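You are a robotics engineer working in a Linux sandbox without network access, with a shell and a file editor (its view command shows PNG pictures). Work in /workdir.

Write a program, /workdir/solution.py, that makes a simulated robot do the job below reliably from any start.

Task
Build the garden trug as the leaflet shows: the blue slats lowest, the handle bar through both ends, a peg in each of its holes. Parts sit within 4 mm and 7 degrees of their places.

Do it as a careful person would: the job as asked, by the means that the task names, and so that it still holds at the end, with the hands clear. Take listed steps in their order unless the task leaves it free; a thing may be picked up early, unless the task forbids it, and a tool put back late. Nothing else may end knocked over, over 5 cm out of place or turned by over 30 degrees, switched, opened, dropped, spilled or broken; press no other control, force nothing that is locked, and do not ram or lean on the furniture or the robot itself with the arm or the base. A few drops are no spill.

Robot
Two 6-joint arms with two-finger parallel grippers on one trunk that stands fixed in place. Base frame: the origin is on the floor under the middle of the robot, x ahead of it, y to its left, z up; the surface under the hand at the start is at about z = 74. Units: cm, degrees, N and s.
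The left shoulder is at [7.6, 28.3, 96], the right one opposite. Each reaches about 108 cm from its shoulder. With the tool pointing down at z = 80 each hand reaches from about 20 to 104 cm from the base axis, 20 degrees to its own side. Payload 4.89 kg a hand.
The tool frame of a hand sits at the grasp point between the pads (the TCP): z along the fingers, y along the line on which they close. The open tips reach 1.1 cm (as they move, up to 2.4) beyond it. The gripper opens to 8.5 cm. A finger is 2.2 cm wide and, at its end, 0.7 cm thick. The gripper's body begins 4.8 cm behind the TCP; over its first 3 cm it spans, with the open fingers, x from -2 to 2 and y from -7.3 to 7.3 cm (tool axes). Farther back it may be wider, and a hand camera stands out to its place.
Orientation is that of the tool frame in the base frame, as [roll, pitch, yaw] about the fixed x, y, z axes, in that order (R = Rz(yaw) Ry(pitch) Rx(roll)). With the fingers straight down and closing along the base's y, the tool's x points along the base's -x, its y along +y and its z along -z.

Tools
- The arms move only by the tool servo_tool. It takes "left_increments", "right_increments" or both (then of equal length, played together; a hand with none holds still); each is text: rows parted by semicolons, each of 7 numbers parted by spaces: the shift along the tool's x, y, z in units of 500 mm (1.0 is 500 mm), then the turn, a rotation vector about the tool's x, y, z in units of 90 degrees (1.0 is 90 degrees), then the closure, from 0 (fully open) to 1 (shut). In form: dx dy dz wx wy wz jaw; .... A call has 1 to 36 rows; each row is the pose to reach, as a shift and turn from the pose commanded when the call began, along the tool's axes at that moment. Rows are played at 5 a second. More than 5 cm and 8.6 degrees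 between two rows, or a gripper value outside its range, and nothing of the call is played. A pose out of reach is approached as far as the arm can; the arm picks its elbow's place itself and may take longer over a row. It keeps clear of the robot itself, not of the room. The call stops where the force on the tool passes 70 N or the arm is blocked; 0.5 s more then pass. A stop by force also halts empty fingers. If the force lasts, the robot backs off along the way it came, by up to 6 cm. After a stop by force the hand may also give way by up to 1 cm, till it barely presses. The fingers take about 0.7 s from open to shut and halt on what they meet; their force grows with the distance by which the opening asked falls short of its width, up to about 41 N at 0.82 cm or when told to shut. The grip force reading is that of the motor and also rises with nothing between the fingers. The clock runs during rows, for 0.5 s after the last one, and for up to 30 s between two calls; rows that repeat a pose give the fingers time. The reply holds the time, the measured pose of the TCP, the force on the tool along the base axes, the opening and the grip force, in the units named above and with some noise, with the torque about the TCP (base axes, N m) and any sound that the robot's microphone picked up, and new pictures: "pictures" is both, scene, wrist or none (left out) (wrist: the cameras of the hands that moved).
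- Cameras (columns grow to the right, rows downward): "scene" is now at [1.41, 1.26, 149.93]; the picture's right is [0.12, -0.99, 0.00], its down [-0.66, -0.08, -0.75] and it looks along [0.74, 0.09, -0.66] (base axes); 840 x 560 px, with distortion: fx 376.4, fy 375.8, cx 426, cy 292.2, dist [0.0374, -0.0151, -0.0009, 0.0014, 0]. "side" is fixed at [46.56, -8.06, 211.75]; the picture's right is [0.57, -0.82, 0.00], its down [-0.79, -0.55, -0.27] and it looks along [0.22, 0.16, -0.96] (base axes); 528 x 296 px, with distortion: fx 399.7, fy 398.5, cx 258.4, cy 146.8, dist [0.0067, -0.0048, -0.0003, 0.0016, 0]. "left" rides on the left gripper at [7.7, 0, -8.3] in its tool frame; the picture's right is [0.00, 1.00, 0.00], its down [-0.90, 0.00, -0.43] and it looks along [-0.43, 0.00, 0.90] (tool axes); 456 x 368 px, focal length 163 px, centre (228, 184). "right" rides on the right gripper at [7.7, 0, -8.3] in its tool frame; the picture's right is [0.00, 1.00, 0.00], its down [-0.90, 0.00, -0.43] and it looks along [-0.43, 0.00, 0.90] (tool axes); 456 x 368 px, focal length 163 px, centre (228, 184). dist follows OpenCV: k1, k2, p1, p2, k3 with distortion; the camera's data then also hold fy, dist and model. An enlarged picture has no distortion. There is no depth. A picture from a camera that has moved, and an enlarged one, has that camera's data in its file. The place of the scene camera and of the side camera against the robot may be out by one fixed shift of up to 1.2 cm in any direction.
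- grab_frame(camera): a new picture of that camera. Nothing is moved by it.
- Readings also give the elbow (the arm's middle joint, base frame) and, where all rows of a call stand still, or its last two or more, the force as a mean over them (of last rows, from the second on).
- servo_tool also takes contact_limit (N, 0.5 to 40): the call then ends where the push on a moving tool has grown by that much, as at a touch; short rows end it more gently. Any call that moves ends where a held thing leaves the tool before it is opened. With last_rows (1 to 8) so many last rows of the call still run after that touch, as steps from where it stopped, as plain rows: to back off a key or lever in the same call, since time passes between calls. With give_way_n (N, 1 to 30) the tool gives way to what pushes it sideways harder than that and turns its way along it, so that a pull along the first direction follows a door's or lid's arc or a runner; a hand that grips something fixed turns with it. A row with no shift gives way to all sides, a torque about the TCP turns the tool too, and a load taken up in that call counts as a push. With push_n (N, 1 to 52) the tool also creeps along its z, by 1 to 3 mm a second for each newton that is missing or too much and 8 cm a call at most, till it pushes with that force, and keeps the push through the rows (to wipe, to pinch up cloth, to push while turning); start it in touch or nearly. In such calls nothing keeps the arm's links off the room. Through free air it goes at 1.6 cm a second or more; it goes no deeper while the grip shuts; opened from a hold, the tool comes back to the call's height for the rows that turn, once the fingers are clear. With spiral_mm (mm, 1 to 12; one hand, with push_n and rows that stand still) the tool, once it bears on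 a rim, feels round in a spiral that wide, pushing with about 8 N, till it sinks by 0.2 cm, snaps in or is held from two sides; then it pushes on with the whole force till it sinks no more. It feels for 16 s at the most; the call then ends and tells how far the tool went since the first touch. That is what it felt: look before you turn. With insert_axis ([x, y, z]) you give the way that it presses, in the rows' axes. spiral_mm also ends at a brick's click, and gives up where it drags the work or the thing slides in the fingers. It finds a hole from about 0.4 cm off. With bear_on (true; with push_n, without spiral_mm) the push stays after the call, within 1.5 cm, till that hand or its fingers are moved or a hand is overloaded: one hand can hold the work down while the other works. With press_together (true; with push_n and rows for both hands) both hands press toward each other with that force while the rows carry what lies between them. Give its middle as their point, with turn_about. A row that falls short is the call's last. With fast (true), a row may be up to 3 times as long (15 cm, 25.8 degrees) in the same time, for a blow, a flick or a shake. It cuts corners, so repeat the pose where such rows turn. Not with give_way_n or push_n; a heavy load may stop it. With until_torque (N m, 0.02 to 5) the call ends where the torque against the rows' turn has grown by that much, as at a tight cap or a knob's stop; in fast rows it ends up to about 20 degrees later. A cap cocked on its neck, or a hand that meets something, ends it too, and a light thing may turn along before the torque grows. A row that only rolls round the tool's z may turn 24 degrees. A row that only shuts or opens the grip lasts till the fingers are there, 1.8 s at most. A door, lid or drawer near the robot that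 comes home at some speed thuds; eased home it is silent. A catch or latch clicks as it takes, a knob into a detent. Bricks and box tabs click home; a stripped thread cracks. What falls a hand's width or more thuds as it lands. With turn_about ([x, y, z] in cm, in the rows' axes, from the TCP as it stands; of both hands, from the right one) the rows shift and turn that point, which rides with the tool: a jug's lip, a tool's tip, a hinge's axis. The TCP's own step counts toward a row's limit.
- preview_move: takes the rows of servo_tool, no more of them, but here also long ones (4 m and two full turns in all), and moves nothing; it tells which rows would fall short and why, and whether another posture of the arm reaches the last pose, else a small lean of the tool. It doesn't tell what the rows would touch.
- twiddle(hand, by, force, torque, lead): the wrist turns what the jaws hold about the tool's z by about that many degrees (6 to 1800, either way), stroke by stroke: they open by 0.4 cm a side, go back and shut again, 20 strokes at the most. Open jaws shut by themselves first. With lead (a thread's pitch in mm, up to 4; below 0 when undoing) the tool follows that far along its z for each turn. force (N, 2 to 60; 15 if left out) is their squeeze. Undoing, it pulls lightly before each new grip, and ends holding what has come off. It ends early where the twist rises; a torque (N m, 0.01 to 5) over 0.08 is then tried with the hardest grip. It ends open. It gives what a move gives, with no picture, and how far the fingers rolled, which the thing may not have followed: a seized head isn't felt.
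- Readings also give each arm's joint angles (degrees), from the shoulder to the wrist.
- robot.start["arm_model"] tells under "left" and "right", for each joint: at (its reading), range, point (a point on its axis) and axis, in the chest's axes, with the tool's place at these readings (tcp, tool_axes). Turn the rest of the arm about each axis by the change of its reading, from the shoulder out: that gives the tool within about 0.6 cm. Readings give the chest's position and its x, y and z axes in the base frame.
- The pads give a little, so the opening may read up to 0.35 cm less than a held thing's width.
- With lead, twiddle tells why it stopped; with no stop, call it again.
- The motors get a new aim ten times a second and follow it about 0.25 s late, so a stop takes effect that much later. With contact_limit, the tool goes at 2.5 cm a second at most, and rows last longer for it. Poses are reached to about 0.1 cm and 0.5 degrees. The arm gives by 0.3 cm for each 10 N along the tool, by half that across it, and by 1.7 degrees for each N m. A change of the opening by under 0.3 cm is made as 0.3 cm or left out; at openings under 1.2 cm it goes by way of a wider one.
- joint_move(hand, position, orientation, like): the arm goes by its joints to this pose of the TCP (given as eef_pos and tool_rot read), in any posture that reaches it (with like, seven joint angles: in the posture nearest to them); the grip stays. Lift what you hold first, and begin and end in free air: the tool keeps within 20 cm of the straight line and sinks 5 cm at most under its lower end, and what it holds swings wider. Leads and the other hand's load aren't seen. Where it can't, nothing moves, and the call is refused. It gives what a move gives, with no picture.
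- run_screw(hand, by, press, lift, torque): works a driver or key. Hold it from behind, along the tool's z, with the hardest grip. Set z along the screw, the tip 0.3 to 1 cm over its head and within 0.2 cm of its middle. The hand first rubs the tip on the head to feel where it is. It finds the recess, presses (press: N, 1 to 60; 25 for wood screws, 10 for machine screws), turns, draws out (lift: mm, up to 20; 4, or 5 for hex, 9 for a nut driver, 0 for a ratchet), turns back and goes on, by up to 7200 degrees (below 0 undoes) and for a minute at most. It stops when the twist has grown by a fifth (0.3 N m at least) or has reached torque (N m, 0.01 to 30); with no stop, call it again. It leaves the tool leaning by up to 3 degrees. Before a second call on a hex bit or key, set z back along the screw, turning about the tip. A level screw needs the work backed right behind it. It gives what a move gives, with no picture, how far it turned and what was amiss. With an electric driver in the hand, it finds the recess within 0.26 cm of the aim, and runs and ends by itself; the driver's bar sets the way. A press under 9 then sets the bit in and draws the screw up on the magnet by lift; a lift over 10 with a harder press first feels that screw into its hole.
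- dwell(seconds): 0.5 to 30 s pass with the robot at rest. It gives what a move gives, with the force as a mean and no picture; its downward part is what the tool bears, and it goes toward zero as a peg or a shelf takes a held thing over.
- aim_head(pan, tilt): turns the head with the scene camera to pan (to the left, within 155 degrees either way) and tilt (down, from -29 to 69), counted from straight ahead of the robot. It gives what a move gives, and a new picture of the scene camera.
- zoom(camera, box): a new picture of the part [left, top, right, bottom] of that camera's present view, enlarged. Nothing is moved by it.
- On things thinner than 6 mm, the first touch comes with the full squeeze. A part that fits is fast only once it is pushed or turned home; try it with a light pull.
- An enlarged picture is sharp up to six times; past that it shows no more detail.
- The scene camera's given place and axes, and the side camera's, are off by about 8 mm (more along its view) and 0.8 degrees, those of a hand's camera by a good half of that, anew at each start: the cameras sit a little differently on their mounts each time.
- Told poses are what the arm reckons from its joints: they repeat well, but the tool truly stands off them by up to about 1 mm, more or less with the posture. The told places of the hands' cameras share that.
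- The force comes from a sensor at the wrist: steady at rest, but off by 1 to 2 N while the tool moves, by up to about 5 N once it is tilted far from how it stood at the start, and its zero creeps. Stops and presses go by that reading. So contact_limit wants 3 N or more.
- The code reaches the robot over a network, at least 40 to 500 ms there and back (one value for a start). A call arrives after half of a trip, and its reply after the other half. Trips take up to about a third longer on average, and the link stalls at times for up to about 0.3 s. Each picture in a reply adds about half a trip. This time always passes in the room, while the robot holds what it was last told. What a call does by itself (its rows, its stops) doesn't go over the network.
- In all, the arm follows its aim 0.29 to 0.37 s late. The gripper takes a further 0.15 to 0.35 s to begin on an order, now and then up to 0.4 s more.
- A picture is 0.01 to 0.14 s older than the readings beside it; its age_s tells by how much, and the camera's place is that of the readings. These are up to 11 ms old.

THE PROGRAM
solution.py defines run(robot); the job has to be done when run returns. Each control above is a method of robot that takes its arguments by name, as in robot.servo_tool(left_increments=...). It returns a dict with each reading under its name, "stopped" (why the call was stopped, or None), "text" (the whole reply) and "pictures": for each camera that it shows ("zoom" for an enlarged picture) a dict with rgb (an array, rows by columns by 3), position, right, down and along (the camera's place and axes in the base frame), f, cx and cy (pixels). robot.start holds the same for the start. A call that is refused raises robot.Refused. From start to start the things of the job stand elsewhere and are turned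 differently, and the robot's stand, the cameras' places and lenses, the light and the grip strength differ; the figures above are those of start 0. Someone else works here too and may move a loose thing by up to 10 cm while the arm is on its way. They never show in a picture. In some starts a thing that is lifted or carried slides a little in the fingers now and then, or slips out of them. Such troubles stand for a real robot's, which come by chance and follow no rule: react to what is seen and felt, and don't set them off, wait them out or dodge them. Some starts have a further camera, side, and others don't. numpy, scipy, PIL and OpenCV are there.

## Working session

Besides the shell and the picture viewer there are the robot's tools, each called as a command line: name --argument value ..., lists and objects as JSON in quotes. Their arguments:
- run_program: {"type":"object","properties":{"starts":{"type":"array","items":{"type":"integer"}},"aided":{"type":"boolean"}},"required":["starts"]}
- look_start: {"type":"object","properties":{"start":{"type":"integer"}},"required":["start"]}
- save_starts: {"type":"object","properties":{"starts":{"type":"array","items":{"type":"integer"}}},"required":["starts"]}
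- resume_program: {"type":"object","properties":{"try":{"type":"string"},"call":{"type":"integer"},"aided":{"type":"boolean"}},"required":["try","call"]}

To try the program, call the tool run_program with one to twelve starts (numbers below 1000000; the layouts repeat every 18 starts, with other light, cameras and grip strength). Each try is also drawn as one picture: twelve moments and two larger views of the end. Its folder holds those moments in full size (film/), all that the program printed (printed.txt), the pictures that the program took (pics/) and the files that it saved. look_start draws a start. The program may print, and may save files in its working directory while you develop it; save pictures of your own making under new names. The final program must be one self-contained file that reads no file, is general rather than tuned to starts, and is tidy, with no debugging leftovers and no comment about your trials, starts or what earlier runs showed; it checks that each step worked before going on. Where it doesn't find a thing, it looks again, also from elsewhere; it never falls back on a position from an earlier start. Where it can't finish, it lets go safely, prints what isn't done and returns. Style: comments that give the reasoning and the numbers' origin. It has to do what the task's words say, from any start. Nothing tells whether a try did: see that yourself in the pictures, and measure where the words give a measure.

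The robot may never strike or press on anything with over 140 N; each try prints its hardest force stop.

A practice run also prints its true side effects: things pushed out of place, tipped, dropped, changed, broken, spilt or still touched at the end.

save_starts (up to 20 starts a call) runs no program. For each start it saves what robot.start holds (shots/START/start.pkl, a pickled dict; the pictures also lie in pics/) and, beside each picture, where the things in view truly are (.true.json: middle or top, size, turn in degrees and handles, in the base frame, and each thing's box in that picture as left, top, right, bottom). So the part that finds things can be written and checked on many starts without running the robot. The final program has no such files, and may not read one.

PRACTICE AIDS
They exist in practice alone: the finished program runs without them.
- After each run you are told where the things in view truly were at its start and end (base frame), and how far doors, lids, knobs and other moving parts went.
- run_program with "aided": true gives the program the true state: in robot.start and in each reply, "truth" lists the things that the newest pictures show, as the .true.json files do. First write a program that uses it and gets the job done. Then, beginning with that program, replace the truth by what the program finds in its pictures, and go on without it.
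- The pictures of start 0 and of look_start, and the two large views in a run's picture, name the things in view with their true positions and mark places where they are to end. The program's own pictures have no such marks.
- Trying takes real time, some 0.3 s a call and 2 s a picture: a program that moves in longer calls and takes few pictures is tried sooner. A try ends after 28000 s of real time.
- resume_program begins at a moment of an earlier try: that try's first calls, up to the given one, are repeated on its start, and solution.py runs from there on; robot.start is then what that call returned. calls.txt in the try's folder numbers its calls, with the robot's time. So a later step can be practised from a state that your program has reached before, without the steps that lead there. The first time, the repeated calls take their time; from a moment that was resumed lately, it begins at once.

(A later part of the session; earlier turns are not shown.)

```bash
cd /workdir; cat src/f_sight.py
```

```text
# --------------------------------------------------------------------------------------------
# Finding the things
# --------------------------------------------------------------------------------------------

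# How far one shot may be off once its camera is calibrated: the arm's own error is up to 1 mm.
SLACK = (0.04, 0.04, 0.04, 0.06, 0.06, 0.06)
# How far a held part may be off, in the tool's axes: flat pads let it slide and turn only in
# their plane.
HELD = (0.4, 0.04, 0.4, 0.4, 3.0, 0.3)
# How far a part may be off that has been measured from all sides, or has been put in its seat.
STEADY = (0.2, 0.2, 0.2, 1.5, 1.5, 1.5)
SLAT_IN_RACK = RACK_FLOOR + SLAT_HALF[2]
# The table's height as the task gives it; the calibration measures it.
TABLE_LEVEL = 74.0
# A model that lies right finds nine tenths of its edge points in a picture; one that has locked
# on to the wrong edges, a board's thickness off, finds two thirds at best.
GOOD_FIT, FAIR_FIT = 0.85, 0.65


def most_lack(thing):
    """How much of a thing's colour may be missing: a peg's thin shank blurs into its background."""
    return 0.4 if thing.shape is PEG else 0.15


class Part(Thing):
    """A part of the trug. In the frame it keeps its seat, a pose against the frame. While it is
    lost it has no pose; its clue is then the last one that it had."""

    def __init__(self, name, shape):
        super().__init__(name, shape, None)
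        self.seat, self.clue = None, None


class Sight:
    """Keeps the room's things where the cameras show them to be."""

    def __init__(self, rig, room):
        self.rig, self.room = rig, room
        self.frame = Thing("frame", FRAME, None)
        self.leaflet = Thing("leaflet", LEAFLET, None)
        self.block = Thing("block", BLOCK, None)
        self.parts = [Part(name, shape) for name, shape in (
            ("blue slat", BLUE_SLAT), ("blue slat", BLUE_SLAT), ("bar", BAR),
            ("plain slat", PLAIN_SLAT), ("plain slat", PLAIN_SLAT), ("peg", PEG), ("peg", PEG))]

    def search(self, thing, views, above=-10.0):
        return Search(thing.shape, views, self.room.besides(thing), self.room.table, above)

    def enter(self, thing, T):
        thing.pose = T
        self.room.things = self.room.besides(thing) + [thing]

    def forget(self, *things):
        self.room.things = self.room.besides(*things)
        for thing in things:
            thing.pose = None

    def lose(self, part):
        part.clue, part.seat = part.pose, None
        self.forget(part)

    def follow_frame(self):
        for part in self.parts:
            if part.seat is not None:
                part.pose = self.frame.pose @ part.seat

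    def best_fit(self, thing, starts, views, doubt, handle=None, enough=GOOD_FIT,
                 reaches=(0.5, 0.4, 0.3, 0.18, 0.1)):
        """Fit the thing from one start after another, till one fits well enough; keep the best."""
        best = (-1.0, None)
        for start in starts:
            thing.pose = start
            unknowns = [loose(thing, doubt, handle)]
            share = fit(views, [thing], unknowns, self.room.things, reaches)[thing]
            best = max(best, (share, thing.pose), key=lambda entry: entry[0])
            if share > enough:
                break
        thing.pose = best[1]
        return best[0]

    @staticmethod
    def slack(views):
        return [Unknown(shot, "error", SLACK, expected=np.eye(4))
                for shot in dict.fromkeys(view.shot for view in views)]

    # ---- the first look round

    def first_look(self):
        """Find everything that the head's camera shows, and calibrate the cameras on the way."""
        self.forget(self.frame, self.block, *self.parts)
        found = self.search(self.frame, [self.scan()]).sweep(0, range(0, 180, 5))
        if not found or found[0][0] < 0.35:
            raise Trouble("the frame is not to be seen")
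        self.enter(self.frame, found[0][1])
        self.calibrate()
        self.scan()
        self.enter(self.frame, self.frame.pose)
        self.take_stock()

    def scan(self):
        """Start afresh with the table and the leaflet. Returns the view that shows them."""
        rig, room = self.rig, self.room
        level = room.level if room.table else TABLE_LEVEL
        rig.aim_head(np.array([80.0, 10.0, level + 4]))
        view = rig.look(None, box((50, 110), AREA[2:], (level, level + 26)), 0)
        view.learn_tint(level)
        room.table, room.things = view.table_top(level), []
        found = Search(SHEET, [view], [], room.table).sweep(0, range(-140, -39, 5))
        if found and found[0][0] > 0.5:
            self.enter(self.leaflet, found[0][1])
            self.refine_leaflet([view])
        return view

    def refine_leaflet(self, views):
        """Fit the sheet's outline. From one place alone its distance stays in doubt by 1 cm."""
        sheet, others = Thing("sheet", SHEET, self.leaflet.pose), self.room.besides(self.leaflet)
        unknowns = [loose(sheet, (1, 1, 0.04, 0.05, 0.05, 3))]
        if fit(views, [sheet], unknowns, others, (2.0, 1.5, 1.0, 0.7, 0.5, 0.3))[sheet] > 0.5:
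            self.leaflet.pose = sheet.pose

    def calibrate(self):
        """Learn how the three cameras sit, with the frame as the gauge.

        A wrong mount makes the frame seem to move as the hand turns, so each hand looks from
        four attitudes that differ as much as its reach allows.
        """
        rig, room, frame = self.rig, self.room, self.frame
        sightings = []
        for arm in rig.arms:
            attitudes = []

            def novelty(direction, distance, T):
                spread = min((2 * np.sqrt(max(0.0, 3 - np.sum(T[:3, :3] * A))) for A in attitudes),
                             default=-direction[2])
                slant = norm(direction[:2]) if attitudes else 0.0
                return min(spread, 2.2) + slant / 2 - abs(distance - 29) / 15

            for _ in range(4):
                if not room.outlook(arm, frame.corners, room.besides(frame), novelty, margin=3.0):
                    break
                attitudes.append(arm.pose[:3, :3])
                if arm.camera.tint is None:
                    rig.look(arm, frame.corners, 99).learn_tint(room.level)
                sightings.append(self.sight_frame(rig.look(arm, frame.corners, 3.0)))
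            room.park()
        sightings.append(self.sight_frame(rig.look(None, frame.corners, 4.0)))
        views, first = [view for view, _ in sightings], sightings[0][1]
        frame.pose = shift(*first[:2, 3], room.level) @ turn("z", heading(first))
        for view, seen in sightings:
            view.shot.error = inv(view.shot.pose) @ frame.pose @ inv(seen) @ view.shot.pose
        cameras = dict.fromkeys(view.shot.camera for view in views)
        unknowns = [loose(frame, (3, 3, 0.4, 0.05, 0.05, 5)),
                    *(Unknown(camera, "error", (1, 1, 1, 0.8, 0.8, 0.8), expected=np.eye(4))
                      for camera in cameras), *self.slack(views)]
        share = fit(views, [frame], unknowns, room.things, (0.18, 0.18, 0.18, 0.1))[frame]
        # If the frame was moved meanwhile, no mounts can bring the shots into agreement.
        if share < FAIR_FIT or max(norm(view.shot.error[:3, 3]) for view in views) > 0.3:
            for camera in cameras:
                camera.error = np.eye(4)
            raise Trouble("the cameras do not agree on where the frame stands")
        rig.shots = {}
        room.table.pose = shift(z=frame.pose[2, 3])

    def sight_frame(self, view):
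        """The view, and where the frame seems to be in it."""
        frame, believed = self.frame, self.frame.pose
        rough = self.search(frame, [view]).climb(believed, (2, 2, 0.5, 0, 0, 3), rounds=8)[1]
        # A wall's two faces are easily mixed up, so further starts lie that far round the first.
        jolts = [np.zeros(6), *np.random.default_rng(0).normal(size=(30, 6)) * (1, 1, 1, 0, 0, 2)]
        doubt = (1, 1, 1, 0.7, 0.7, 3)
        self.best_fit(frame, (rough @ twist(jolt) for jolt in jolts), [view], doubt,
                      reaches=(1.0, 0.7, 0.5, 0.3, 0.3, 0.18))
        # So wide a search may end on shadows or on things nearby; a narrow one does not.
        rough = shift(*frame.middle) @ turn("z", heading(frame.pose)) @ shift(*-FRAME.middle)
        share = self.best_fit(frame, (rough @ twist(0.3 * jolt) for jolt in jolts), [view], doubt,
                              enough=0.93, reaches=(0.3, 0.3, 0.18, 0.18))
        seen, frame.pose = frame.pose, believed
        if share < FAIR_FIT:
            raise Trouble("the frame is not where it was")
        return view, seen

    def overview(self):
        """Three enlarged views of the head's camera that cover the work area."""
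        level, (x, y) = self.room.level, self.frame.pose[:2, 3]
        return [self.rig.look(None, box((x - 28, x + 20), (y + a, y + b), (level, level + 10)), 0)
                for a, b in ((-55, -8), (-24, 24), (8, 55))]

    def take_stock(self):
        """Find the things as they are laid out: slats in racks, the rest square on the table."""
        views = self.overview()
        self.check_frame(views)
        # The height of a thing's origin, and the step in which headings are tried.
        layouts = {PEG: (PEG_HALF, 180), BAR: (BAR_SIDE, 3), BLOCK: (0, 10)}
        for thing in (*self.parts, self.block):
            racked = thing.shape not in layouts
            height, step = (SLAT_IN_RACK, 4) if racked else layouts[thing.shape]
            search = self.search(thing, views, RACK_TOP + 0.2 if racked else -10.0)
            rack = Thing("rack", RACK, None)
            for score, T in search.sweep(height, range(0, 180, step)):
                if score < (0.3 if thing.shape is PEG else 0.55):
                    break
                self.enter(thing, T)
                if racked:
                    self.enter(rack, raised(T, -SLAT_IN_RACK))
                # A racked slat shows so few edges that it fits well even a thickness off.
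                starts = (T @ turn("z", yaw) @ shift(y=aside) for yaw in (0, -2.5, 2.5)
                          for aside in (0, -0.45, 0.45, -0.9, 0.9))
                if self.best_fit(thing, starts, views, RESTING, enough=0.96) > FAIR_FIT:
                    rack.pose = raised(thing.pose, -SLAT_IN_RACK)
                    break
                self.forget(thing, rack)

    # ---- keeping track

    def confirm(self, thing, views, doubt=RESTING):
        """Refine the pose of a thing at rest. False if it is not there, None if it is hidden."""
        believed, others = thing.pose, self.room.besides(thing)
        probes = put(believed, thing.shape.probes)
        if max(view.shows(probes, others).mean() for view in views) < 0.3:
            return None
        # A wide search finds a thing that has shifted, but may lock on to a neighbouring edge.
        fits = []
        for reaches in ((0.18, 0.18, 0.1), (0.5, 0.3, 0.18, 0.1)):
            thing.pose = believed
            unknowns = [loose(thing, doubt), *self.slack(views)]
            fits.append((fit(views, [thing], unknowns, others, reaches)[thing], thing.pose))
        share, thing.pose = max(fits, key=lambda entry: entry[0])
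        # A long part that was moved along itself still has most of its edges in place, but
        # one end of the model then sticks out.
        if share > FAIR_FIT and self.search(thing, views).lack(thing.pose) < most_lack(thing):
            return True
        thing.pose = believed
        return False

    def find_in_hand(self, arm, views):
        """Find a held part, which may have slid down or swung between the pads."""
        part, pads, believed = arm.load, arm.pads, arm.load.pose

        def starts():
            yield believed
            search = self.search(part, views)
            for angle in (3, 15):
                spread = (0.4, 0, 0.8, 0, angle, 0)
                yield search.climb(raised(believed, -0.5), spread, pads, rounds=7, count=400)[1]
            for drop, angle in itertools.product((0.6, 1.2, 1.8, 0), (0, -4, 4)):
                yield raised(pads @ turn("y", angle) @ inv(pads) @ believed, -drop)

        if self.best_fit(part, starts(), views, HELD, pads) < 0.5:
            part.pose = believed
            raise Trouble(f"the {part.name} does not show in the hand")
        arm.hold(part)

    def check_frame(self, views):
        """Make sure of the frame. If it has been moved, find it again, with the parts in it."""
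        frame, believed = self.frame, self.frame.pose
        if self.confirm(frame, views) is False:
            inside = [part for part in self.parts if part.seat is not None]
            whole = Shape(FRAME.pieces + [put(part.seat, piece) for part in inside
                                          for piece in part.shape.pieces], "parts", grain=1.2)
            (x, y), yaw, views = believed[:2, 3], round(heading(believed)), self.overview()
            search = Search(whole, views, self.room.besides(frame, *inside), self.room.table)
            for _, frame.pose in search.sweep(0, range(yaw - 40, yaw + 41, 5),
                                              (x - 16, x + 16, y - 16, y + 16)):
                self.follow_frame()
                if fit(views, [frame], [loose(frame)], self.room.things)[frame] > FAIR_FIT:
                    break
            else:
                frame.pose = believed
                self.follow_frame()
                raise Trouble("the frame is not to be seen")
        self.follow_frame()
        return differ(FRAME, frame.pose, believed) < 1.0

    def review(self):
        """With the arms parked, check the frame and the parts that still lie about."""
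        views = self.overview()
        self.check_frame(views)
        for part in self.parts:
            if part.pose is not None and part.seat is None and self.confirm(part, views) is False:
                self.lose(part)

    # ---- looking for what is lost

    def survey(self, spot):
        """Views of a spot from the head and from two places of each hand, all far apart."""
        rig, room = self.rig, self.room
        near, wide = (box((-half, half), (-half, half), (0, 3)) + (*spot[:2], room.level)
                      for half in (8, 18))
        views = [rig.look(None, wide)]
        gazes = [unit(near.mean(0) - views[0].shot.pose[:3, 3])]

        def novelty(direction, distance, T):
            return 2 * min(norm(direction - gaze) for gaze in gazes) - abs(distance - 29) / 20

        for arm in rig.arms:
            for _ in range(2):
                if room.outlook(arm, near, room.things, novelty, margin=3.0):
                    views.append(rig.look(arm, wide))
                    gazes.append(arm.pose[:3, 2])
            room.park()
        if self.leaflet.pose is not None:
            self.refine_leaflet(views)
        return views

    def recognise(self, part, views, spot, hints):
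        """Look in the views for a part in any attitude, round the spot and at the hinted poses."""
        search = self.search(part, views)
        model = Thing(part.name, CREASED.get(part.shape, part.shape), None)

        def fitted(thing, starts, doubt, reaches=(0.7, 0.5, 0.3, 0.3, 0.18, 0.1)):
            return self.best_fit(thing, starts, views, doubt, None, 0.9, reaches), thing.pose

        found = sorted((fitted(model, [T], FREE) for cloud in search.clouds(spot)
                        for score, T in search.poses_in(cloud)[:4] if score > 0),
                       key=lambda entry: -entry[0])
        # A fit that is nearly right may have caught on a wrong edge, and is jolted off it.
        jolts = list(itertools.product((0, -14, 14, -24, 24), (0, -0.3)))
        found += [fitted(model, (raised(T @ turn("x", roll), z) for roll, z in jolts), FREE,
                         (0.24, 0.24, 0.18, 0.1)) for share, T in found[:2] if share > 0.45]
        # Of two that fit about equally, a hinted pose is the likelier, and so is a slat that lies
        # flat. But an empty seat has many of its part's edges, so a hint has to fit well.
        likely = [fitted(part, [T], STEADY) for T in hints]
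        likely += [fitted(part, [T], RESTING) for T in self.flat_poses(part, found)]
        options = [(share, T, FAIR_FIT, 0.0) for share, T in found]
        options += [(share, T, GOOD_FIT - 0.05, 0.1) for share, T in likely]
        best = (0.0, None, 0.0)
        for share, part.pose, least, bonus in options:
            # A part rests on something, and does not pass through anything.
            gap = min(part.gap(thing, 1.0) for thing in (self.room.table, *self.room.things))
            if gap > -0.5 and share > (least if gap < 0.3 else GOOD_FIT):
                lack, score = search.lack(part.pose), search.scores(part.pose[None])[0]
                merit = share - lack + score / 2 + bonus
                if lack < most_lack(part) and merit > best[0]:
                    best = (merit, part.pose, bonus)
        _, part.pose, bonus = best
        if part.pose is not None:
            self.enter(part, part.pose)
            if not bonus:
                fit(views, [part], [loose(part, STEADY)], self.room.things, (0.18, 0.1))

    def flat_poses(self, part, found):
        """Where a slat may lie flat: under the best of the fits found, or on the trug's floor,
        where a plain one does not stand out by its colour."""
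        if part.shape not in CREASED:
            return []
        places = [shift(*T[:2, 3], self.room.level) @ turn("z", heading(T)) for _, T in found[:1]]
        places += [raised(T, FLOOR) for T in places]
        if part.shape is PLAIN_SLAT:
            places += [self.frame.pose @ shift(0, y, FLOOR) for y in (-1.2, -0.4, 0.4, 1.2)]
        return [T @ shift(z=SLAT_HALF[1]) @ turn("x", 90) for T in places]

    def hunt(self, part, hints=()):
        """Look for a lost part with all cameras: first where it was last, then behind the
        frame, which hides much from the head, then all over the table."""
        x, y = self.frame.pose[:2, 3]
        spots = [(x + a, y + b) for a, b in ((9, 0), (5, -28), (5, 28), (-16, -14), (-16, 18))]
        if part.clue is not None:
            spots, hints = [part.clue[:2, 3], *spots], [part.clue, *hints]
        for spot in spots:
            self.recognise(part, self.survey(spot), spot, hints)
            if part.pose is not None and norm(part.middle[:2] - spot) > 14:
                # At the edge of the views it shows too poorly to be sure of it.
                spot, seen = part.middle[:2], part.pose
                self.forget(part)
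                self.recognise(part, self.survey(spot), spot, [seen])
            if part.pose is not None:
                break
        part.clue = None
```

```bash
cd /workdir; cat src/e_room.py; cat src/d_arms.py
```

```text
# --------------------------------------------------------------------------------------------
# Keeping clear
# --------------------------------------------------------------------------------------------

# With less spare reach than this the elbow is so straight that the arm no longer follows well.
LEAST_SPARE = 0.6
# The hand's model, which is a little too large, is planned to pass things at this distance.
LEAST_GAP = 0.15
# A fallen part could hardly be fetched from in or behind the trug, or from the leaflet's foot.
# These traps reach so far to either side of the thing, and begin so far before it.
TRAPS = {FRAME: (12, 6), LEAFLET: (27, 7)}


class Room:
    """The things on the table, and the poses and ways by which the arms keep clear of them."""

    def __init__(self, rig):
        self.rig, self.table, self.things = rig, None, []
        # Poses of the tool that were not reached, or at which a grip has failed.
        self.snags = []

    @property
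    def level(self):
        return self.table.pose[2, 3]

    def besides(self, *things):
        return [thing for thing in self.things if thing not in things]

    def above_table(self, points):
        """Which of the points have the table under them, 1 cm or more from its edge."""
        return self.table.distance(points * (1, 1, 0) + self.table.middle * UP) < -1

    def gap(self, arm, stance, others, most=2.0, without=()):
        """The least clearance of a stance, up to most. The links' model is rough and they have
        to keep 1 cm more; the other arm, in each of its stances, has to keep 2.5 cm more."""
        solids = stance.hand + stance.load
        corners = np.vstack([solid.corners for solid in solids])
        if self.table:
            # The table's height is known better than any other measure. A wall may stand at
            # its left edge; on the right, the arms stay within 20 cm of their base at y = -42.
            edges = self.table.corners[:, 1]
            reach = np.vstack([stance.balls, np.c_[corners, np.zeros(len(corners))]])
            height = corners[:, 2].min() - self.level
            most = min(most, height + 0.5, 4 * height + LEAST_GAP,
                       (stance.balls[:, 2] - stance.balls[:, 3]).min(initial=999) - self.level - 1,
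                       max(edges.max() - 2, 62) - (reach[:, 1] + reach[:, 3]).max(),
                       (reach[:, 1] - reach[:, 3]).min() - min(edges.min(), -62))
        for thing in self.things:
            if thing not in (arm.load, *without) and most > -1:
                most = stance.links_gap(thing, most + 1) - 1
                for solid in solids:
                    most = solid.gap(thing, most)
        for other in others:
            if most > 0:
                most = stance.gap(other, most + 2.5) - 2.5
        return most

    def strain(self, arm, poses, opening, others=(), without=(), slack=0.0):
        """How awkward the poses are for the empty hand: 0 with room all round, inf if barred."""
        spare = min(arm.linkage.spare(T) for T in poses)
        if spare < LEAST_SPARE - slack:
            return np.inf
        gap = 1.0
        for T in poses:
            gap = self.gap(arm, Stance(arm.linkage, T, opening), others, gap, without)
            if gap < LEAST_GAP - slack:
                return np.inf
        failures = sum(norm(poses[0][:3, 3] - snag[:3, 3]) < 1.5 for snag in self.snags)
        return 0.5 * max(0.0, 4 - spare) + 5 * (1 - gap) ** 2 + 6 * failures

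    def route(self, arm, goal, margin=1.5):
        """The cheapest clear path to the goal over a net of stops, or None.

        Stops and legs are tested only when the cheapest path so far uses them.
        """
        start, others = arm.aim, [self.rig.other(arm).bare()]
        ends = [(T[:3, 3], self.gap(arm, arm.stance(T), others, margin)) for T in (start, goal)]

        def clear(T):
            # Near its ends the path may be as tight as they are.
            need = min([margin] + [gap - 0.15 + 0.15 * max(0.0, norm(T[:3, 3] - place) - 4)
                                   for place, gap in ends])
            return (arm.linkage.spare(T) > 0.3
                    and self.gap(arm, arm.stance(T), others, margin) >= need - 1e-6)

        stops = np.array([start, goal, *self.stops(arm, start, goal)])
        costs, passed, places = self.leg_costs(arm, stops), {0, 1}, stops[:, :3, 3]
        for _ in range(500 if ends[1][1] > 0 else 0):
            before = dijkstra(costs, indices=0, return_predecessors=True)[1]
            if before[1] < 0:
                break
            path = [1]
            while path[0]:
                path.insert(0, before[path[0]])
            for item in (*path, *zip(path, path[1:])):
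                if item in passed:
                    continue
                leg = isinstance(item, tuple)
                poses = arm.linkage.glide(*stops[list(item)], 1.5, 5) if leg else [stops[item]]
                # Testing every third pose first finds a snag sooner.
                poses = poses[2::3] + poses[::3] + poses[1::3]
                snag = next(itertools.filterfalse(clear, poses), None)
                if snag is not None:
                    costs[item if leg else (slice(None), item)] = 0
                    # Other legs that pass there are likely to be barred too: they are tried later.
                    costs[line_distance(snag[:3, 3], places[:, None], places) < 2.5] *= 1.15
                    break
                passed.add(item)
            else:
                return list(stops[path[1:]])
        return None

    def stops(self, arm, start, goal):
        """Poses to pass through: over, between and beside the ends, and nearer to the arm's
        base, because the higher the hand, the shorter its reach."""
        glide = arm.linkage.glide(start, goal, 5, 5)
        halfway, low = glide[len(glide) // 2], min(start[2, 3], goal[2, 3])
        heights = np.unique(np.round([start[2, 3], goal[2, 3], goal[2, 3] + 5.3,
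                                      *(low + np.arange(4, 33, 7))], 1))
        for T, attitudes in ((start, (start, halfway)), (halfway, (start, halfway, goal)),
                             (goal, (halfway, goal))):
            home = unit((arm.linkage.base - T[:3, 3])[:2])
            asides = [back * home for back in (0, 4, 11, 22)]
            if arm.load:
                # A long load lies along the tool's x, and is often best moved that way.
                along = unit(T[:2, 0])
                asides += [way * step for way in (1, -1)
                           for step in (10 * along, 25 * along, along[::-1] * (10, -10))]
            for aside, z, attitude in itertools.product(asides, heights, attitudes):
                stop = pose(attitude[:3, :3], (*(T[:2, 3] + aside), z))
                if arm.linkage.spare(stop) > 0.5:
                    yield stop

    def leg_costs(self, arm, stops):
        """What each leg between two stops costs (0: not to be used).

        An empty hand keeps above the frame's height, where nothing that someone moves can get
        in its way. A load is carried low and over the table, so that it has not far to fall,
        and as little as can be over the traps.
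        """
        places = stops[:, :3, 3]
        cosines = (np.einsum("aij,bij->ab", stops[:, :3, :3], stops[:, :3, :3]) - 1) / 2
        lengths = norm(places[:, None] - places) + 6 * np.arccos(np.clip(cosines, -1, 1))
        weights = np.ones_like(lengths)
        if arm.load:
            places = (stops @ arm.grip)[:, :3, 3]
        for share in (0.1, 0.3, 0.5, 0.7, 0.9) if self.table else ():
            points = (places[:, None] * (1 - share) + places * share).reshape(-1, 3)
            height = points[:, 2] - self.level
            if arm.load:
                extra = height / 10 + 8 * ~self.above_table(points)
                for thing in (thing for thing in self.things if thing.shape in TRAPS):
                    (x, y, _), (side, front) = put(inv(thing.pose), points).T, TRAPS[thing.shape]
                    extra += 5 * ((abs(x) < side) & (y * np.sign(thing.pose[0, 1]) > -front))
            else:
                extra = 2.0 * (height < WALL_TOP + 4)
            weights += extra.reshape(lengths.shape) / 5
        return lengths * weights + 5

    def go(self, arm, goal, margin=1.5):
        """Take the hand to the goal; an idle arm that is in the way is sent aside."""
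        other = self.rig.other(arm)
        path = self.route(arm, goal, margin)
        if path is None and not other.load and apart(other.pose, other.rest)[0] > 1:
            self.travel(other, self.route(other, other.rest))
            path = self.route(arm, goal, margin)
        self.travel(arm, path or self.route(arm, goal, 0.5))

    def travel(self, arm, path):
        if path is None:
            raise Trouble(f"the {arm.name} arm has no clear way")
        # A loaded hand goes at 11 cm/s, an empty one at 20.
        stopped = self.rig.move(arm, path, pace=2.2 if arm.load else 4.0)
        if stopped or apart(arm.pose, path[-1])[0] > 1:
            raise Trouble(f"the {arm.name} arm did not get through: {stopped}")

    def park(self):
        """Both hands to the side, where they hide nothing from the head's camera."""
        for arm in self.rig.arms:
            if apart(arm.pose, arm.rest)[0] > 1:
                self.go(arm, arm.rest)

    def outlook(self, arm, points, hiders, merit, others=(), margin=2.0):
        """Take the hand to where its camera sees the points past the hiders, if it can.

        merit(direction, distance, T) rates a line of sight; the share of the points that show
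        counts too. others are the stances that the other arm is going to take.
        """
        others = [*others, self.rig.other(arm).bare()]
        target = (points.min(0) + points.max(0)) / 2
        lines = []
        for distance, lean, spin in itertools.product((22, 29, 36, 45), (0, 18, 35, 50),
                                                      range(-150, 151, 30)):
            for azimuth in range(0, 360, 40) if lean else (0,):
                R = turn("z", azimuth) @ turn("y", lean) @ turn("z", spin - azimuth) @ DOWN
                # The fingers fill the lower part of the picture. What lies 6 cm off the tool's
                # axis, on the camera's side, shows above them.
                T = shift(*target) @ R @ shift(-6, 0, -MOUNT[2, 3] - distance)
                lines.append((merit(R[:3, 2], distance, T) - abs(spin) / 900, T))
        rated = []
        for worth, T in sorted(lines, key=lambda line: -line[0]):
            if len(rated) > 60 or len(rated) > 5 and worth < max(rated, key=lambda r: r[0])[0]:
                break
            if arm.linkage.spare(T) < 2:
                continue
            stance = arm.stance(T)
            if (min(solid.corners[:, 2].min() for solid in stance.hand) > self.level + WALL_TOP + 1
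                    and self.gap(arm, stance, others, margin) >= margin - 1e-6):
                shown = self.rig.blank(arm, T, others[:1]).shows(points, hiders)
                rated.append((worth - 3 * (1 - shown.mean()), T))
        for _, T in sorted(rated, key=lambda line: -line[0])[:3]:
            if path := self.route(arm, T, margin):
                self.travel(arm, path)
                return True
        return False


# --------------------------------------------------------------------------------------------
# Moving and taking pictures
# --------------------------------------------------------------------------------------------

class Dropped(Trouble):
    """The fingers have shut on nothing where they held a thing."""

    def __init__(self, arm, thing):
        super().__init__(f"the {thing.name} slipped out of the {arm.name} hand")
        self.arm, self.thing = arm, thing


class Arm:
    """One arm: its latest readings, the pose last commanded (its aim), and the thing in its
    hand (its load) with its pose there (the grip) and what that grip is good for (its use)."""

    def __init__(self, robot, name):
        # At rest the hand hides nothing of the table from the head's camera.
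        self.name, self.rest = name, shift(45, 48 if name == "left" else -48, 108) @ DOWN
        self.linkage, self.camera = Linkage(robot.start, name), Camera(name)
        self.jaw, self.load, self.grip, self.width, self.use = 0.0, None, None, None, None
        self.note(robot.start)
        self.aim = self.pose

    def note(self, reply):
        axes = Rotation.from_euler("xyz", reply[self.name + "_tool_rot"], degrees=True)
        self.pose = pose(axes.as_matrix(), reply[self.name + "_eef_pos"])
        self.opening = reply[self.name + "_width"]
        self.force = np.array(reply[self.name + "_wrist_force"])
        if self.load:
            self.load.pose = self.pose @ self.grip

    def hold(self, thing):
        """Count the thing as held, where it is now believed to be."""
        self.load, self.grip, self.width = thing, rigid(inv(self.pose) @ thing.pose), self.opening

    def check_load(self):
        """The fingers keep pressing, so their opening tells when the load has slipped."""
        if self.load and self.opening < EMPTY:
            load, self.load = self.load, None
            raise Dropped(self, load)
        if self.load and self.opening < self.width - 0.5:
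            self.width, self.use = self.opening, "shift"
            raise Trouble(f"the {self.load.name} has turned in the {self.name} hand")

    def stance(self, T):
        return Stance(self.linkage, T, self.opening, self.load, self.grip)

    def bare(self, T=None):
        """The arm without its load, which counts among the things of the room."""
        return Stance(self.linkage, self.pose if T is None else T, self.opening)

    @property
    def pads(self):
        """The middle of the pads' last 2 cm, about which a held part can swing."""
        return self.pose @ shift(z=fingertip(self.opening) - 1)


class Rig:
    """The robot's controls, in poses and views."""

    def __init__(self, robot):
        self.robot = robot
        self.arms = [Arm(robot, name) for name in HANDS]
        self.head, self.head_picture = Camera("scene"), robot.start["pictures"]["scene"]
        self.shots = {}

    def other(self, arm):
        return self.arms[arm is self.arms[0]]

    def note(self, reply):
        self.shots = {}
        for arm in self.arms:
            arm.note(reply)
        return reply

    def play(self, arm, poses, **options):
        """Send the poses as rows. Returns why the robot stopped, if it did."""
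        for first in range(0, len(poses), 36):
            batch = poses[first:first + 36]
            rows = [np.r_[between(arm.aim, T) / (50, 50, 50, 90, 90, 90), arm.jaw] for T in batch]
            text = ";".join(" ".join(f"{value:.7f}" for value in row) for row in rows)
            try:
                reply = self.robot.servo_tool(**{arm.name + "_increments": text}, **options)
            except self.robot.Refused as refusal:
                raise Trouble(f"a move of the {arm.name} arm was refused: {refusal}")
            self.note(reply)
            # The arm takes up its aim in steps of 0.1 cm and 0.5 degrees. If it is farther off
            # than that explains, it was stopped or fell short, and rows count from where it is.
            distance, angle = apart(batch[-1], arm.pose)
            arm.aim = rigid(batch[-1]) if distance < 0.13 and angle < 0.5 else arm.pose
            for each in self.arms:
                each.check_load()
            if reply["stopped"]:
                return reply["stopped"]
        return None

    def move(self, arm, path, pace=3.0, **options):
        """Go through the poses of the path at pace cm a row, easing out of and into each."""
        poses = []
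        for A, B in zip([arm.aim, *path], path):
            fine = arm.linkage.glide(A, B, pace / 4, min(8.0, 3 * pace) / 4)
            picks = [k for k in range(1, len(fine) + 1)
                     if k % 4 == 0 or k in (1, len(fine) - 3, len(fine) - 1, len(fine))]
            poses += [fine[k - 1] for k in picks]
        return self.play(arm, poses + poses[-1:], **options)

    def set_opening(self, arm, opening):
        """The opening falls evenly with the closure; 0 gives the hardest grip."""
        arm.jaw = float(np.clip(1 - opening / FULL_OPENING, 0, 1))
        self.play(arm, [arm.aim] * 3)

    def aim_head(self, target):
        x, y, z = target - self.head_picture["position"]
        reply = self.robot.aim_head(pan=float(np.degrees(np.arctan2(y, x))),
                                    tilt=float(np.degrees(np.arctan2(-z, np.hypot(x, y)))))
        self.head_picture = self.note(reply)["pictures"]["scene"]

    def blank(self, arm=None, T=None, stances=None):
        """The view that a hand's camera (None: the head's) would have, without taking it."""
        stances = stances or [each.bare() for each in self.arms if each is not arm]
        if arm is None:
            return View(Shot(self.head, told_pose(self.head_picture), stances), self.head_picture)
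        T = arm.pose if T is None else T
        fingers = Thing("gripper", Gripper.at(arm.opening).shape, T)
        return View(Shot(arm.camera, T @ MOUNT, stances, [fingers]),
                    self.robot.start["pictures"][arm.name])

    def look(self, arm, points, margin=1.5):
        """A picture from a hand's camera (None: the head's), enlarged round the points."""
        whole = self.blank(arm)
        pixels, depth = whole.project(points)
        border = margin * whole.f / np.maximum(depth, 5)[:, None]
        low = np.clip((pixels - border).min(0), 0, whole.size)
        high = np.clip((pixels + border).max(0), 0, whole.size)
        # Keep the picture's proportions; past six times there is no more detail.
        half = whole.size * np.clip(((high - low) / whole.size).max(), 1 / 6, 1) / 2
        middle = np.clip((low + high) / 2, half, whole.size - half)
        corners = [round(float(v)) for v in (*(middle - half), *(middle + half))]
        picture = self.robot.zoom(camera=whole.shot.camera.name, box=corners)["pictures"]["zoom"]
        if arm not in self.shots:
            # A picture's axes are told more finely than the tool's. A hand camera's place is
            # taken from the TCP, so that what it measures is in the terms that the arm moves in.
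            told = told_pose(picture)
            if arm is not None:
                told = pose((told @ inv(MOUNT))[:3, :3], arm.pose[:3, 3]) @ MOUNT
            whole.shot.told = told
            self.shots[arm] = whole.shot
        return View(self.shots[arm], picture)


def told_pose(picture):
    axes = Rotation.from_matrix(np.c_[picture["right"], picture["down"], picture["along"]])
    return pose(axes.as_matrix(), picture["position"])
```

```bash
cd /workdir; cat src/a_geometry.py; cat dev/hooks.py dev/force_rand.py dev/build.sh dev/ed.py
```

```text
"""Build the garden trug: blue slats, plain slats, handle bar, pegs, in the leaflet's order.

The fits are tight (under 1 mm of play) and the frame is loose and light, so it slides away
before the wrist sensor feels much. The work is therefore guided by sight: wire models of the
parts are fitted to the edges in enlarged pictures. The same fit first calibrates the cameras,
with the frame as the gauge, and later measures each held part against its place, just before
it goes in. Force only guards the last centimetres.

Units are cm, degrees and N. A pose is a 4 x 4 matrix in the base frame.
"""
import functools
import itertools

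import cv2
import numpy as np
from scipy.ndimage import gaussian_filter1d, label
from scipy.sparse.csgraph import dijkstra
from scipy.spatial import ConvexHull
from scipy.spatial.transform import Rotation

HANDS = ("left", "right")
UP = np.array([0.0, 0.0, 1.0])


class Trouble(Exception):
    """A step did not work out; the message says what was seen or felt."""

    def __init__(self, message, weight=1):
        super().__init__(message)
        self.weight = weight


# --------------------------------------------------------------------------------------------
# Poses
# --------------------------------------------------------------------------------------------

def pose(axes=np.eye(3), place=(0, 0, 0)):
    T = np.eye(4)
    T[:3, :3], T[:3, 3] = axes, place
    return T


def shift(x=0.0, y=0.0, z=0.0):
    return pose(place=(x, y, z))


def turn(axis, degrees):
    i, j = {"x": (1, 2), "y": (2, 0), "z": (0, 1)}[axis]
    T = np.eye(4)
    T[i, i] = T[j, j] = np.cos(np.radians(degrees))
    T[j, i] = np.sin(np.radians(degrees))
    T[i, j] = -T[j, i]
    return T


def inv(T):
    return pose(T[:3, :3].T, -T[:3, :3].T @ T[:3, 3])


def rigid(T):
    """The pose rid of the rounding errors that long chains of products blow up."""
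    return pose(Rotation.from_matrix(T[:3, :3]).as_matrix(), T[:3, 3])


def put(T, points):
    return np.asarray(points, float) @ T[:3, :3].T + T[:3, 3]


def twist(six):
    """The pose of a shift and a rotation vector (degrees)."""
    return pose(Rotation.from_rotvec(six[3:], degrees=True).as_matrix(), six[:3])


def between(A, B):
    """The shift and rotation vector, along A's axes, that lead from A to B."""
    D = inv(A) @ B
    return np.r_[D[:3, 3], Rotation.from_matrix(D[:3, :3]).as_rotvec(degrees=True)]


def apart(A, B):
    """Distance and angle between two poses."""
    six = between(A, B)
    return norm(six[:3]), norm(six[3:])


def norm(vectors):
    return np.linalg.norm(vectors, axis=-1)


def unit(vectors):
    return vectors / np.maximum(norm(vectors), 1e-9)[..., None]


def dot(a, b):
    return (a * b).sum(-1)


def heading(T):
    return np.degrees(np.arctan2(T[1, 0], T[0, 0]))


def raised(T, height):
    return shift(z=height) @ T


def swing(start, end):
    """The shortest turn that takes one direction to another."""
    axis = np.cross(start, end)
    return twist(np.r_[0, 0, 0, unit(axis) * np.degrees(np.arctan2(norm(axis), start @ end))])


def spanned(x, y):
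    """The attitude with this x axis, and its y axis as near to that y as can be."""
    z = unit(np.cross(x, y))
    return pose(np.c_[unit(x), np.cross(z, unit(x)), z])


# --------------------------------------------------------------------------------------------
# Shapes
# --------------------------------------------------------------------------------------------

def box(xs, ys, zs):
    return np.array(list(itertools.product(xs, ys, zs)), float)


def ring(radius, z, x=0.0, count=16):
    angles = np.arange(count) * 2 * np.pi / count
    return np.c_[x + radius * np.cos(angles), radius * np.sin(angles), np.full(count, z)]


class Shape:
    """A union of convex pieces, each given by its corners, less holes, each given by two rims.

    Points strewn along its edges serve to match it with pictures and to test for collisions.
    `turns` leave the shape as it is; `grain` is the pitch of the grid on which it is sought.
    """

    def __init__(self, pieces, colour=None, holes=(), step=0.4, turns=(), grain=0.8):
        self.pieces, self.colour, self.grain = pieces, colour, grain
        self.turns = [np.eye(4), *turns]
        self.corners = np.vstack(pieces)
        self.middle = (self.corners.min(0) + self.corners.max(0)) / 2
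        self.half = self.corners.max(0) - self.middle
        self.radius, self.lengthwise = norm(self.corners - self.middle).max(), self.half.argmax()
        planes, edges = [], []
        for corners in pieces:
            hull = ConvexHull(corners)
            planes.append(np.unique(hull.equations.round(5), axis=0))
            for k, m in itertools.product(range(len(hull.simplices)), range(3)):
                other = hull.neighbors[k, m]
                faces = hull.equations[[k, other], :3]
                if other > k and faces[0] @ faces[1] < 0.9995:
                    edges.append((*corners[np.delete(hull.simplices[k], m)], *faces, 0))
        for rim, far_rim in (rims[::order] for rims in holes for order in (1, -1)):
            face = unit(rim[0] - far_rim[0])
            edges += [(a, b, face, face, 1) for a, b in zip(rim, np.roll(rim, 1, 0))]
        self.holes = [ConvexHull(np.vstack(rims)).equations for rims in holes]
        self.planes = np.vstack(planes)
        self.firsts = np.cumsum([0] + [len(p) for p in planes[:-1]])
        rows = []
        for a, b, face_a, face_b, is_rim in edges:
            count = max(int(norm(b - a) / step + 0.6), is_rim)
            rows += [(*(a + (b - a) * (k + 0.5) / count), *unit(b - a), *face_a, *face_b, is_rim)
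                     for k in range(count)]
        rows = np.array(rows)
        # Where two pieces meet, a face lies against the neighbour and its edges do not show.
        for face, other in ((slice(6, 9), slice(9, 12)), (slice(9, 12), slice(6, 9))):
            n, m = rows[:, face], rows[:, other]
            probe = rows[:, :3] + 0.05 * n - 0.1 * (m - n * dot(m, n)[:, None])
            rows = rows[self.distance(probe) > 0]
        self.points, self.along, self.face_a, self.face_b = np.split(rows[:, :12], 4, axis=1)
        self.is_rim = rows[:, 12] > 0
        # For collisions, one point in each 6 mm cube is enough.
        probes = np.vstack([self.corners, self.points])
        self.probes = probes[np.unique(np.floor(probes / 0.6), axis=0, return_index=True)[1]]

    def distance(self, points):
        """Signed distance of the points from the surface; a little short near edges."""
        heights = points @ self.planes[:, :3].T + self.planes[:, 3]
        distance = np.maximum.reduceat(heights, self.firsts, axis=1).min(1)
        for hole in self.holes if (distance < 0).any() else ():
            distance = np.maximum(distance, -(points @ hole[:, :3].T + hole[:, 3]).max(1))
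        return distance

    def hides(self, points, eye):
        """Whether the line from each point to the eye passes through a piece."""
        near = points @ self.planes[:, :3].T + self.planes[:, 3]
        far = self.planes[:, :3] @ eye + self.planes[:, 3]
        cut = near / np.where(near == far, 1e-9, near - far)
        enter = np.where(near > 0, np.where(far > 0, 2.0, cut), 0.0)
        leave = np.where((near <= 0) & (far > 0), cut, 1.0)
        return (np.maximum.reduceat(enter, self.firsts, axis=1)
                < np.minimum.reduceat(leave, self.firsts, axis=1)).any(1)

    def edges_seen(self, eye, inner=True):
        """Indices of the edge points that show from the eye: those of the silhouette and, with
        inner, also the outlines within it, the rims and the square creases."""
        sight = unit(eye - self.points)
        a, b = dot(sight, self.face_a), dot(sight, self.face_b)
        shown = a * b < 0
        if inner:
            sharp = self.is_rim | (dot(self.face_a, self.face_b) < 0.3)
            shown |= sharp & (np.minimum(a, b) > 0.15)
        index = np.flatnonzero(shown)
        lifted = self.points[index] + 0.02 * (self.face_a[index] + self.face_b[index])
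        if not inner:
            # Nothing of the shape may lie behind the edge either.
            lifted = 2 * (self.points[index] + 0.1 * self.outward(index, eye)) - eye
        return index[~self.hides(lifted, eye)]

    def outward(self, index, eye):
        """The direction away from the shape at these edge points, square to the line of sight."""
        out = unit(np.cross(self.along[index], eye - self.points[index]))
        return out * np.sign(dot(out, self.face_a[index] + self.face_b[index]))[:, None]

    def flanks(self, eye, count=90):
        """Pairs of points just inside and just outside the silhouette, as seen from the eye,
        with weights by which the short ends of a long shape count for more."""
        index = self.edges_seen(eye, inner=False)
        index = index[::max(1, len(index) // count)]
        points, out = self.points[index], self.outward(index, eye)
        # Colours blur over about 3 mm.
        inner, outer = points - max(0.35, 0.45 * self.grain) * out, points + self.grain * out
        keep = self.hides(2 * inner - eye, eye) & ~self.hides(2 * outer - eye, eye)
        alike = (np.maximum(out[keep] @ out[keep].T, 0) ** 8).sum(1)
        return inner[keep], outer[keep], alike ** -0.5


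# The parts' sizes, as measured in close pictures of the hand cameras (to about 0.3 mm).
# Frame: x along its length, y across, z up from its underside.
WALL_IN, WALL_OUT, WALL_TOP = 10.8, 12.0, 18.0
FLOOR, RAIL_TOP, GROOVE_Y = 1.2, 8.8, 4.7
WINDOW_Z, WINDOW_HALF = 15.0, 1.07
# Slat, bar and peg have their origin in the middle; x is the length of slat and bar.
SLAT_HALF = (10.7, 0.45, 1.9)
BAR_HALF, BAR_SIDE, BORE_X = 15.2, 1.0, 12.95
PEG_HALF, PEG_NECK, HEAD_RADIUS, SHANK_RADIUS = 2.5, 0.3, 0.8, 0.39
RACK_FLOOR, RACK_TOP = 0.6, 1.8
HALF_TURNS = [turn(axis, 180) for axis in "xyz"]


def frame_shape():
    pieces, windows = [box((-WALL_IN, WALL_IN), (-5.96, 5.96), (0, FLOOR))], []
    square = WINDOW_HALF * np.array([(0, -1, -1), (0, 1, -1), (0, 1, 1), (0, -1, 1)])
    for end in (-1, 1):
        # An end wall is 12 wide up to z = 9.6 and tapers to 5.2; its edges have a 1.5 mm bevel.
        layers = ((WALL_IN, 0.15), (WALL_IN + 0.15, 0), (WALL_OUT - 0.15, 0), (WALL_OUT, 0.15))
        pieces.append(np.array([(end * x, side * y, z) for x, cut in layers for side in (-1, 1)
                                for y, z in ((5.97 - cut, cut), (5.97 - cut, 9.6 - 0.2 * cut),
                                             (2.6 - 0.65 * cut, WALL_TOP - cut))]))
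        # Two rails, 1 deep and chamfered at the top, make each groove.
        for side, (back, face) in itertools.product((-1, 1), ((3.4, 4.17), (5.98, 5.23))):
            section = ((back, FLOOR), (face, FLOOR), (face, RAIL_TOP - 0.2),
                       (face + 0.16 * np.sign(back - face), RAIL_TOP), (back, RAIL_TOP))
            pieces.append(np.array([(end * x, side * y, z) for x in (9.8, WALL_IN)
                                    for y, z in section]))
        windows.append([square + (end * x, 0, WINDOW_Z) for x in (WALL_IN, WALL_OUT)])
    return Shape(pieces, "wood", windows, turns=[turn("z", 180)], grain=1.2)


def slat_shape(colour, bevel=0.08):
    # The saw marks make the faces look 0.2 mm thinner than they grip.
    half = np.array(SLAT_HALF) - (0, 0.02, 0)
    slabs = [box(*[(-h, h) for h in half - bevel * (1 - axis)]) for axis in np.eye(3)]
    return Shape([np.vstack(slabs)], colour, step=0.25, turns=HALF_TURNS)


def bar_shape():
    # Both tips taper by 2.8 mm over the last 4 mm. The bores' edge lies 1.2 mm down a countersink.
    body = box((0.4 - BAR_HALF, BAR_HALF - 0.4), (-BAR_SIDE, BAR_SIDE), (-BAR_SIDE, BAR_SIDE))
    tips = box((-BAR_HALF, BAR_HALF), (-0.72, 0.72), (-0.72, 0.72))
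    bores = [[ring(0.46, side * (BAR_SIDE - 0.01), end * BORE_X, 12) for side in (-1, 1)]
             for end in (-1, 1)]
    return Shape([np.vstack([body, tips])], "wood", bores, step=0.3, turns=HALF_TURNS)


def peg_shape():
    head = np.vstack([ring(0.68, PEG_HALF), ring(HEAD_RADIUS, PEG_HALF - 0.12),
                      ring(HEAD_RADIUS, PEG_NECK + 0.05), ring(0.75, PEG_NECK)])
    shank = np.vstack([ring(SHANK_RADIUS, PEG_NECK), ring(SHANK_RADIUS, 0.25 - PEG_HALF),
                       ring(0.27, -PEG_HALF)])
    return Shape([head, shank], "red", step=0.15, grain=0.4)


FRAME, BAR, PEG = frame_shape(), bar_shape(), peg_shape()
BLUE_SLAT, PLAIN_SLAT = slat_shape("blue"), slat_shape("wood")
# A fallen slat's dark side is easily taken for its shadow, which falsifies its roll by about 15
# degrees. Without the bevels the model's creases count as edges too, and they settle that.
CREASED = {shape: slat_shape(shape.colour, bevel=0.0) for shape in (BLUE_SLAT, PLAIN_SLAT)}
# Things that are only to be kept clear of: a slat's share of its rack, the block with two peg
# holes, and the leaflet, a 42 x 29.7 sheet that leans back on a stand, its lower edge 5 mm above
# the table (its x runs along that edge, its y to the back).
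RACK = Shape([box((-7, 7), (-0.5, 0.5), (0, RACK_FLOOR)), box((-7, 7), (0.5, 1.7), (0, RACK_TOP)),
              box((-7, 7), (-1.7, -0.5), (0, RACK_TOP))], "wood", step=1.0)
BLOCK = Shape([box((-4.6, 4.6), (-1.6, 1.6), (0, 3.4))], "wood", turns=[turn("z", 180)])
SHEET = Shape([put(shift(z=0.5) @ turn("x", -29.4), box((-21, 21), (0, 0.2), (0, 29.7)))], "white",
              step=0.8, grain=2.0)
LEAFLET = Shape([np.vstack([SHEET.corners, box((-21, 21), (0, 20), (0,))])], "white", step=2.0)


class Thing:
    """Something in the room, with the pose at which it is believed to be."""

    def __init__(self, name, shape, where):
        self.name, self.shape, self.pose = name, shape, where

    @property
    def middle(self):
        return put(self.pose, self.shape.middle)

    @property
    def corners(self):
        return put(self.pose, self.shape.corners)

    def distance(self, points):
        return self.shape.distance(put(inv(self.pose), points))

    def gap(self, other, most):
        """The distance to another thing, if less than most."""
        if norm(self.middle - other.middle) > self.shape.radius + other.shape.radius + most:
            return most
        for a, b in ((self, other), (other, self)):
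            probes = put(inv(b.pose) @ a.pose, a.shape.probes)
            probes = probes[(abs(probes - b.shape.middle) < b.shape.half + max(most, 0)).all(1)]
            most = b.shape.distance(probes).min(initial=most)
        return most

    def hides(self, points, eye):
        # Only lines that come within the bounding sphere need the full test.
        hidden = line_distance(self.middle, points, eye) < self.shape.radius
        if hidden.any():
            local = inv(self.pose)
            hidden[hidden] = self.shape.hides(put(local, points[hidden]), put(local, eye))
        return hidden


def line_distance(points, a, b):
    """Distance of the points from the line segments a-b (either may be one or many)."""
    share = np.clip(dot(points - a, b - a) / np.maximum(dot(b - a, b - a), 1e-9), 0, 1)
    return norm(points - a - share[..., None] * (b - a))
def _plan(s, r, dt, part):
    _log('plan', part.name, part.middle, '->', s.place.pose[:3, 3], f'{r[0]:.2f}', *((r[1].name, r[2].use, _fmt(r[2].tool), 'direct' if r[4] else 'INDIRECT') if len(r) > 2 else ()), f'cpu {dt:.1f}')
_wrap(Planner, 'pick_up', after=_plan)
_wrap(Planner, 'meeting', after=lambda s, r, dt, *g: _log('meeting', r and (_fmt(r[0]), _fmt(r[2].tool)), f'cpu {dt:.1f}'))
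_wrap(Planner, 'resting_pose', after=lambda s, r, dt, g: _log('resting', r is not None and _fmt(r), f'cpu {dt:.1f}'))
_wrap(Room, 'outlook', after=lambda s, r, dt, arm, *a, **k: _log('outlook' if r else 'NO VIEW', arm.name, _fmt(arm.pose), f'cpu {dt:.1f}'))
def _meas(s, r, dt, arm, place):
    _log('  measured', (inv(place.pose) @ nearest_twin(place.shape, arm.load.pose, place.pose))[:3, 3], 'F', arm.force, 'w', arm.opening)
_wrap(Job, 'measure', after=_meas)
_wrap(Job, 'close_on', after=lambda s, r, dt, arm, *a: _log('took', arm.name, arm.opening, arm.force))
_wrap(Job, 'guide', after=lambda s, r, dt, arm, goal, *a, **k: _log('  guided', between(goal, arm.load.pose), arm.force))
_wrap(Job, 'note_seat', after=lambda s, r, dt, part, place: r and _log('SEATED', part.name, between(place.pose, part.pose)))
_wrap(Room, 'route', after=lambda s, r, dt, arm, goal, *a, **k: (dt > 3 or r is None or arm.load) and _log('  route', arm.name, None if r is None else [T[:3, 3].round().tolist() for T in r], f'cpu {dt:.1f}'))
def _bf(s, r, dt, thing, starts, views, *a, **k):
    import sys
    who = sys._getframe(2).f_code.co_name
    if who == 'fitted': _log('   cand', round(r, 2), _fmt(thing.pose))
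    elif dt > 1.0 or r < 0.8 or who == 'take_stock': _log('  best_fit', who, thing.name, round(r, 2), _fmt(thing.pose), _save(who, views, [thing], s.room.things), f'cpu {dt:.1f}')
_wrap(Sight, 'best_fit', after=_bf)
_wrap(Search, 'lack', after=lambda s, r, dt, T: r > 0.08 and _log('   lack', s.shape.colour, round(r, 3), T[:3, 3]))
def _rec(s, r, dt, part, views, spot, hints):
    _log('RECOGNISE', part.name, np.array(spot), part.pose is not None and _fmt(part.pose), _save('recognise', views, [part] if part.pose is not None else [], s.room.things), f'cpu {dt:.1f}')
_wrap(Sight, 'recognise', before=lambda s, part, views, spot, hints: _dump('rec', part=part, views=views, spot=spot, hints=hints), after=_rec)
_wrap(Job, '__init__', after=lambda s, *a: _D.update(job=s))
_wrap(Room, 'route', after=lambda s, r, dt, arm, goal, *a, **k: r is None and _dump('route', arm=arm, goal=goal))
_wrap(Planner, 'pick_up', after=lambda s, r, dt, part: r[0] > 17 and _dump('pick', part=part, place=s.place))
_wrap(Sight, 'lose', before=lambda s, part: _log('lose', part.name, _fmt(part.pose)))
def print(*a, **k):
    import sys
    _log('>>>', *a)
    e = sys.exc_info()[1]
    if e is not None and not isinstance(e, Trouble): _log('>>>', _tb.format_exc()[-900:])
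_run0 = run
def run(robot):
    try: _run0(_Robot(robot))
    except Exception: print(_tb.format_exc()[-700:])
    _log('cpu', round(_time.process_time() - _D['cpu']))
for _n in ('freeing', 'fetching'): _wrap(Planner, _n, after=lambda s, r, dt, part, *a: _log('PUSH', part.name, _fmt(part.pose), r and (r[0].name, _fmt(r[1]), r[2][:3, 3]), f'cpu {dt:.1f}'))
_wrap(Sight, 'scan', after=lambda s, r, dt: s.leaflet.pose is not None and _log('leaflet', _fmt(s.leaflet.pose), put(s.leaflet.pose, SHEET.middle)))
_wrap(Rig, 'play', after=lambda s, r, dt, arm, poses, **k: 'push_n' in k and _log('pressed', _fmt(arm.pose), arm.force, repr(_D['last']['text'][:700])))
_R = dict(n=0, rng=None)
_tr0 = Room.travel
def _tr(self, arm, path):
    if _R['rng'] is None: _R['rng'] = np.random.default_rng(int(abs(self.rig.robot.start['left_eef_pos'][0]) * 100) + int(self.rig.head_picture['f'] * 10))
    if arm.load and path and _R['n'] < 4 and _R['rng'].random() < 0.33:
        _R['n'] += 1
        fine = [T for A, B in zip([arm.aim, *path], path) for T in arm.linkage.glide(A, B, 2.0, 6)]
        k = _R['rng'].integers(1, len(fine) + 1)
        self.rig.play(arm, fine[:k])
        part, arm.load = arm.load, None
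        print('forced drop', part.name, part.pose[:3, 3].round(1), f'{k}/{len(fine)}')
        w = arm.opening
        self.rig.set_opening(arm, w + 0.6); arm.load = part; self.rig.set_opening(arm, 0)
        print('still held')
        return self.rig.play(arm, fine[k:] + fine[-1:])
    _tr0(self, arm, path)
Room.travel = _tr
#!/bin/bash
# usage: build.sh [extra files]  -> lib.py (library only) and solution.py
cd /workdir; cat src/[a-z]_*.py > dev/lib.py; cat dev/lib.py "$@" > solution.py
def sub(path, old, new):
    path='/workdir/src/'+[f for f in __import__('os').listdir('/workdir/src') if f.startswith(path)][0] if len(path)==1 else path
    s=open(path).read(); assert s.count(old)==1,(path,old,s.count(old)); open(path,'w').write(s.replace(old,new))
def cut(path, start, end, new):
    path='/workdir/src/'+[f for f in __import__('os').listdir('/workdir/src') if f.startswith(path)][0] if len(path)==1 else path
    s=open(path).read(); assert s.count(start)==1,(path,start,s.count(start)); i=s.index(start); j=s.index(end,i) if end else len(s)
    open(path,'w').write(s[:i]+new+s[j:])
```

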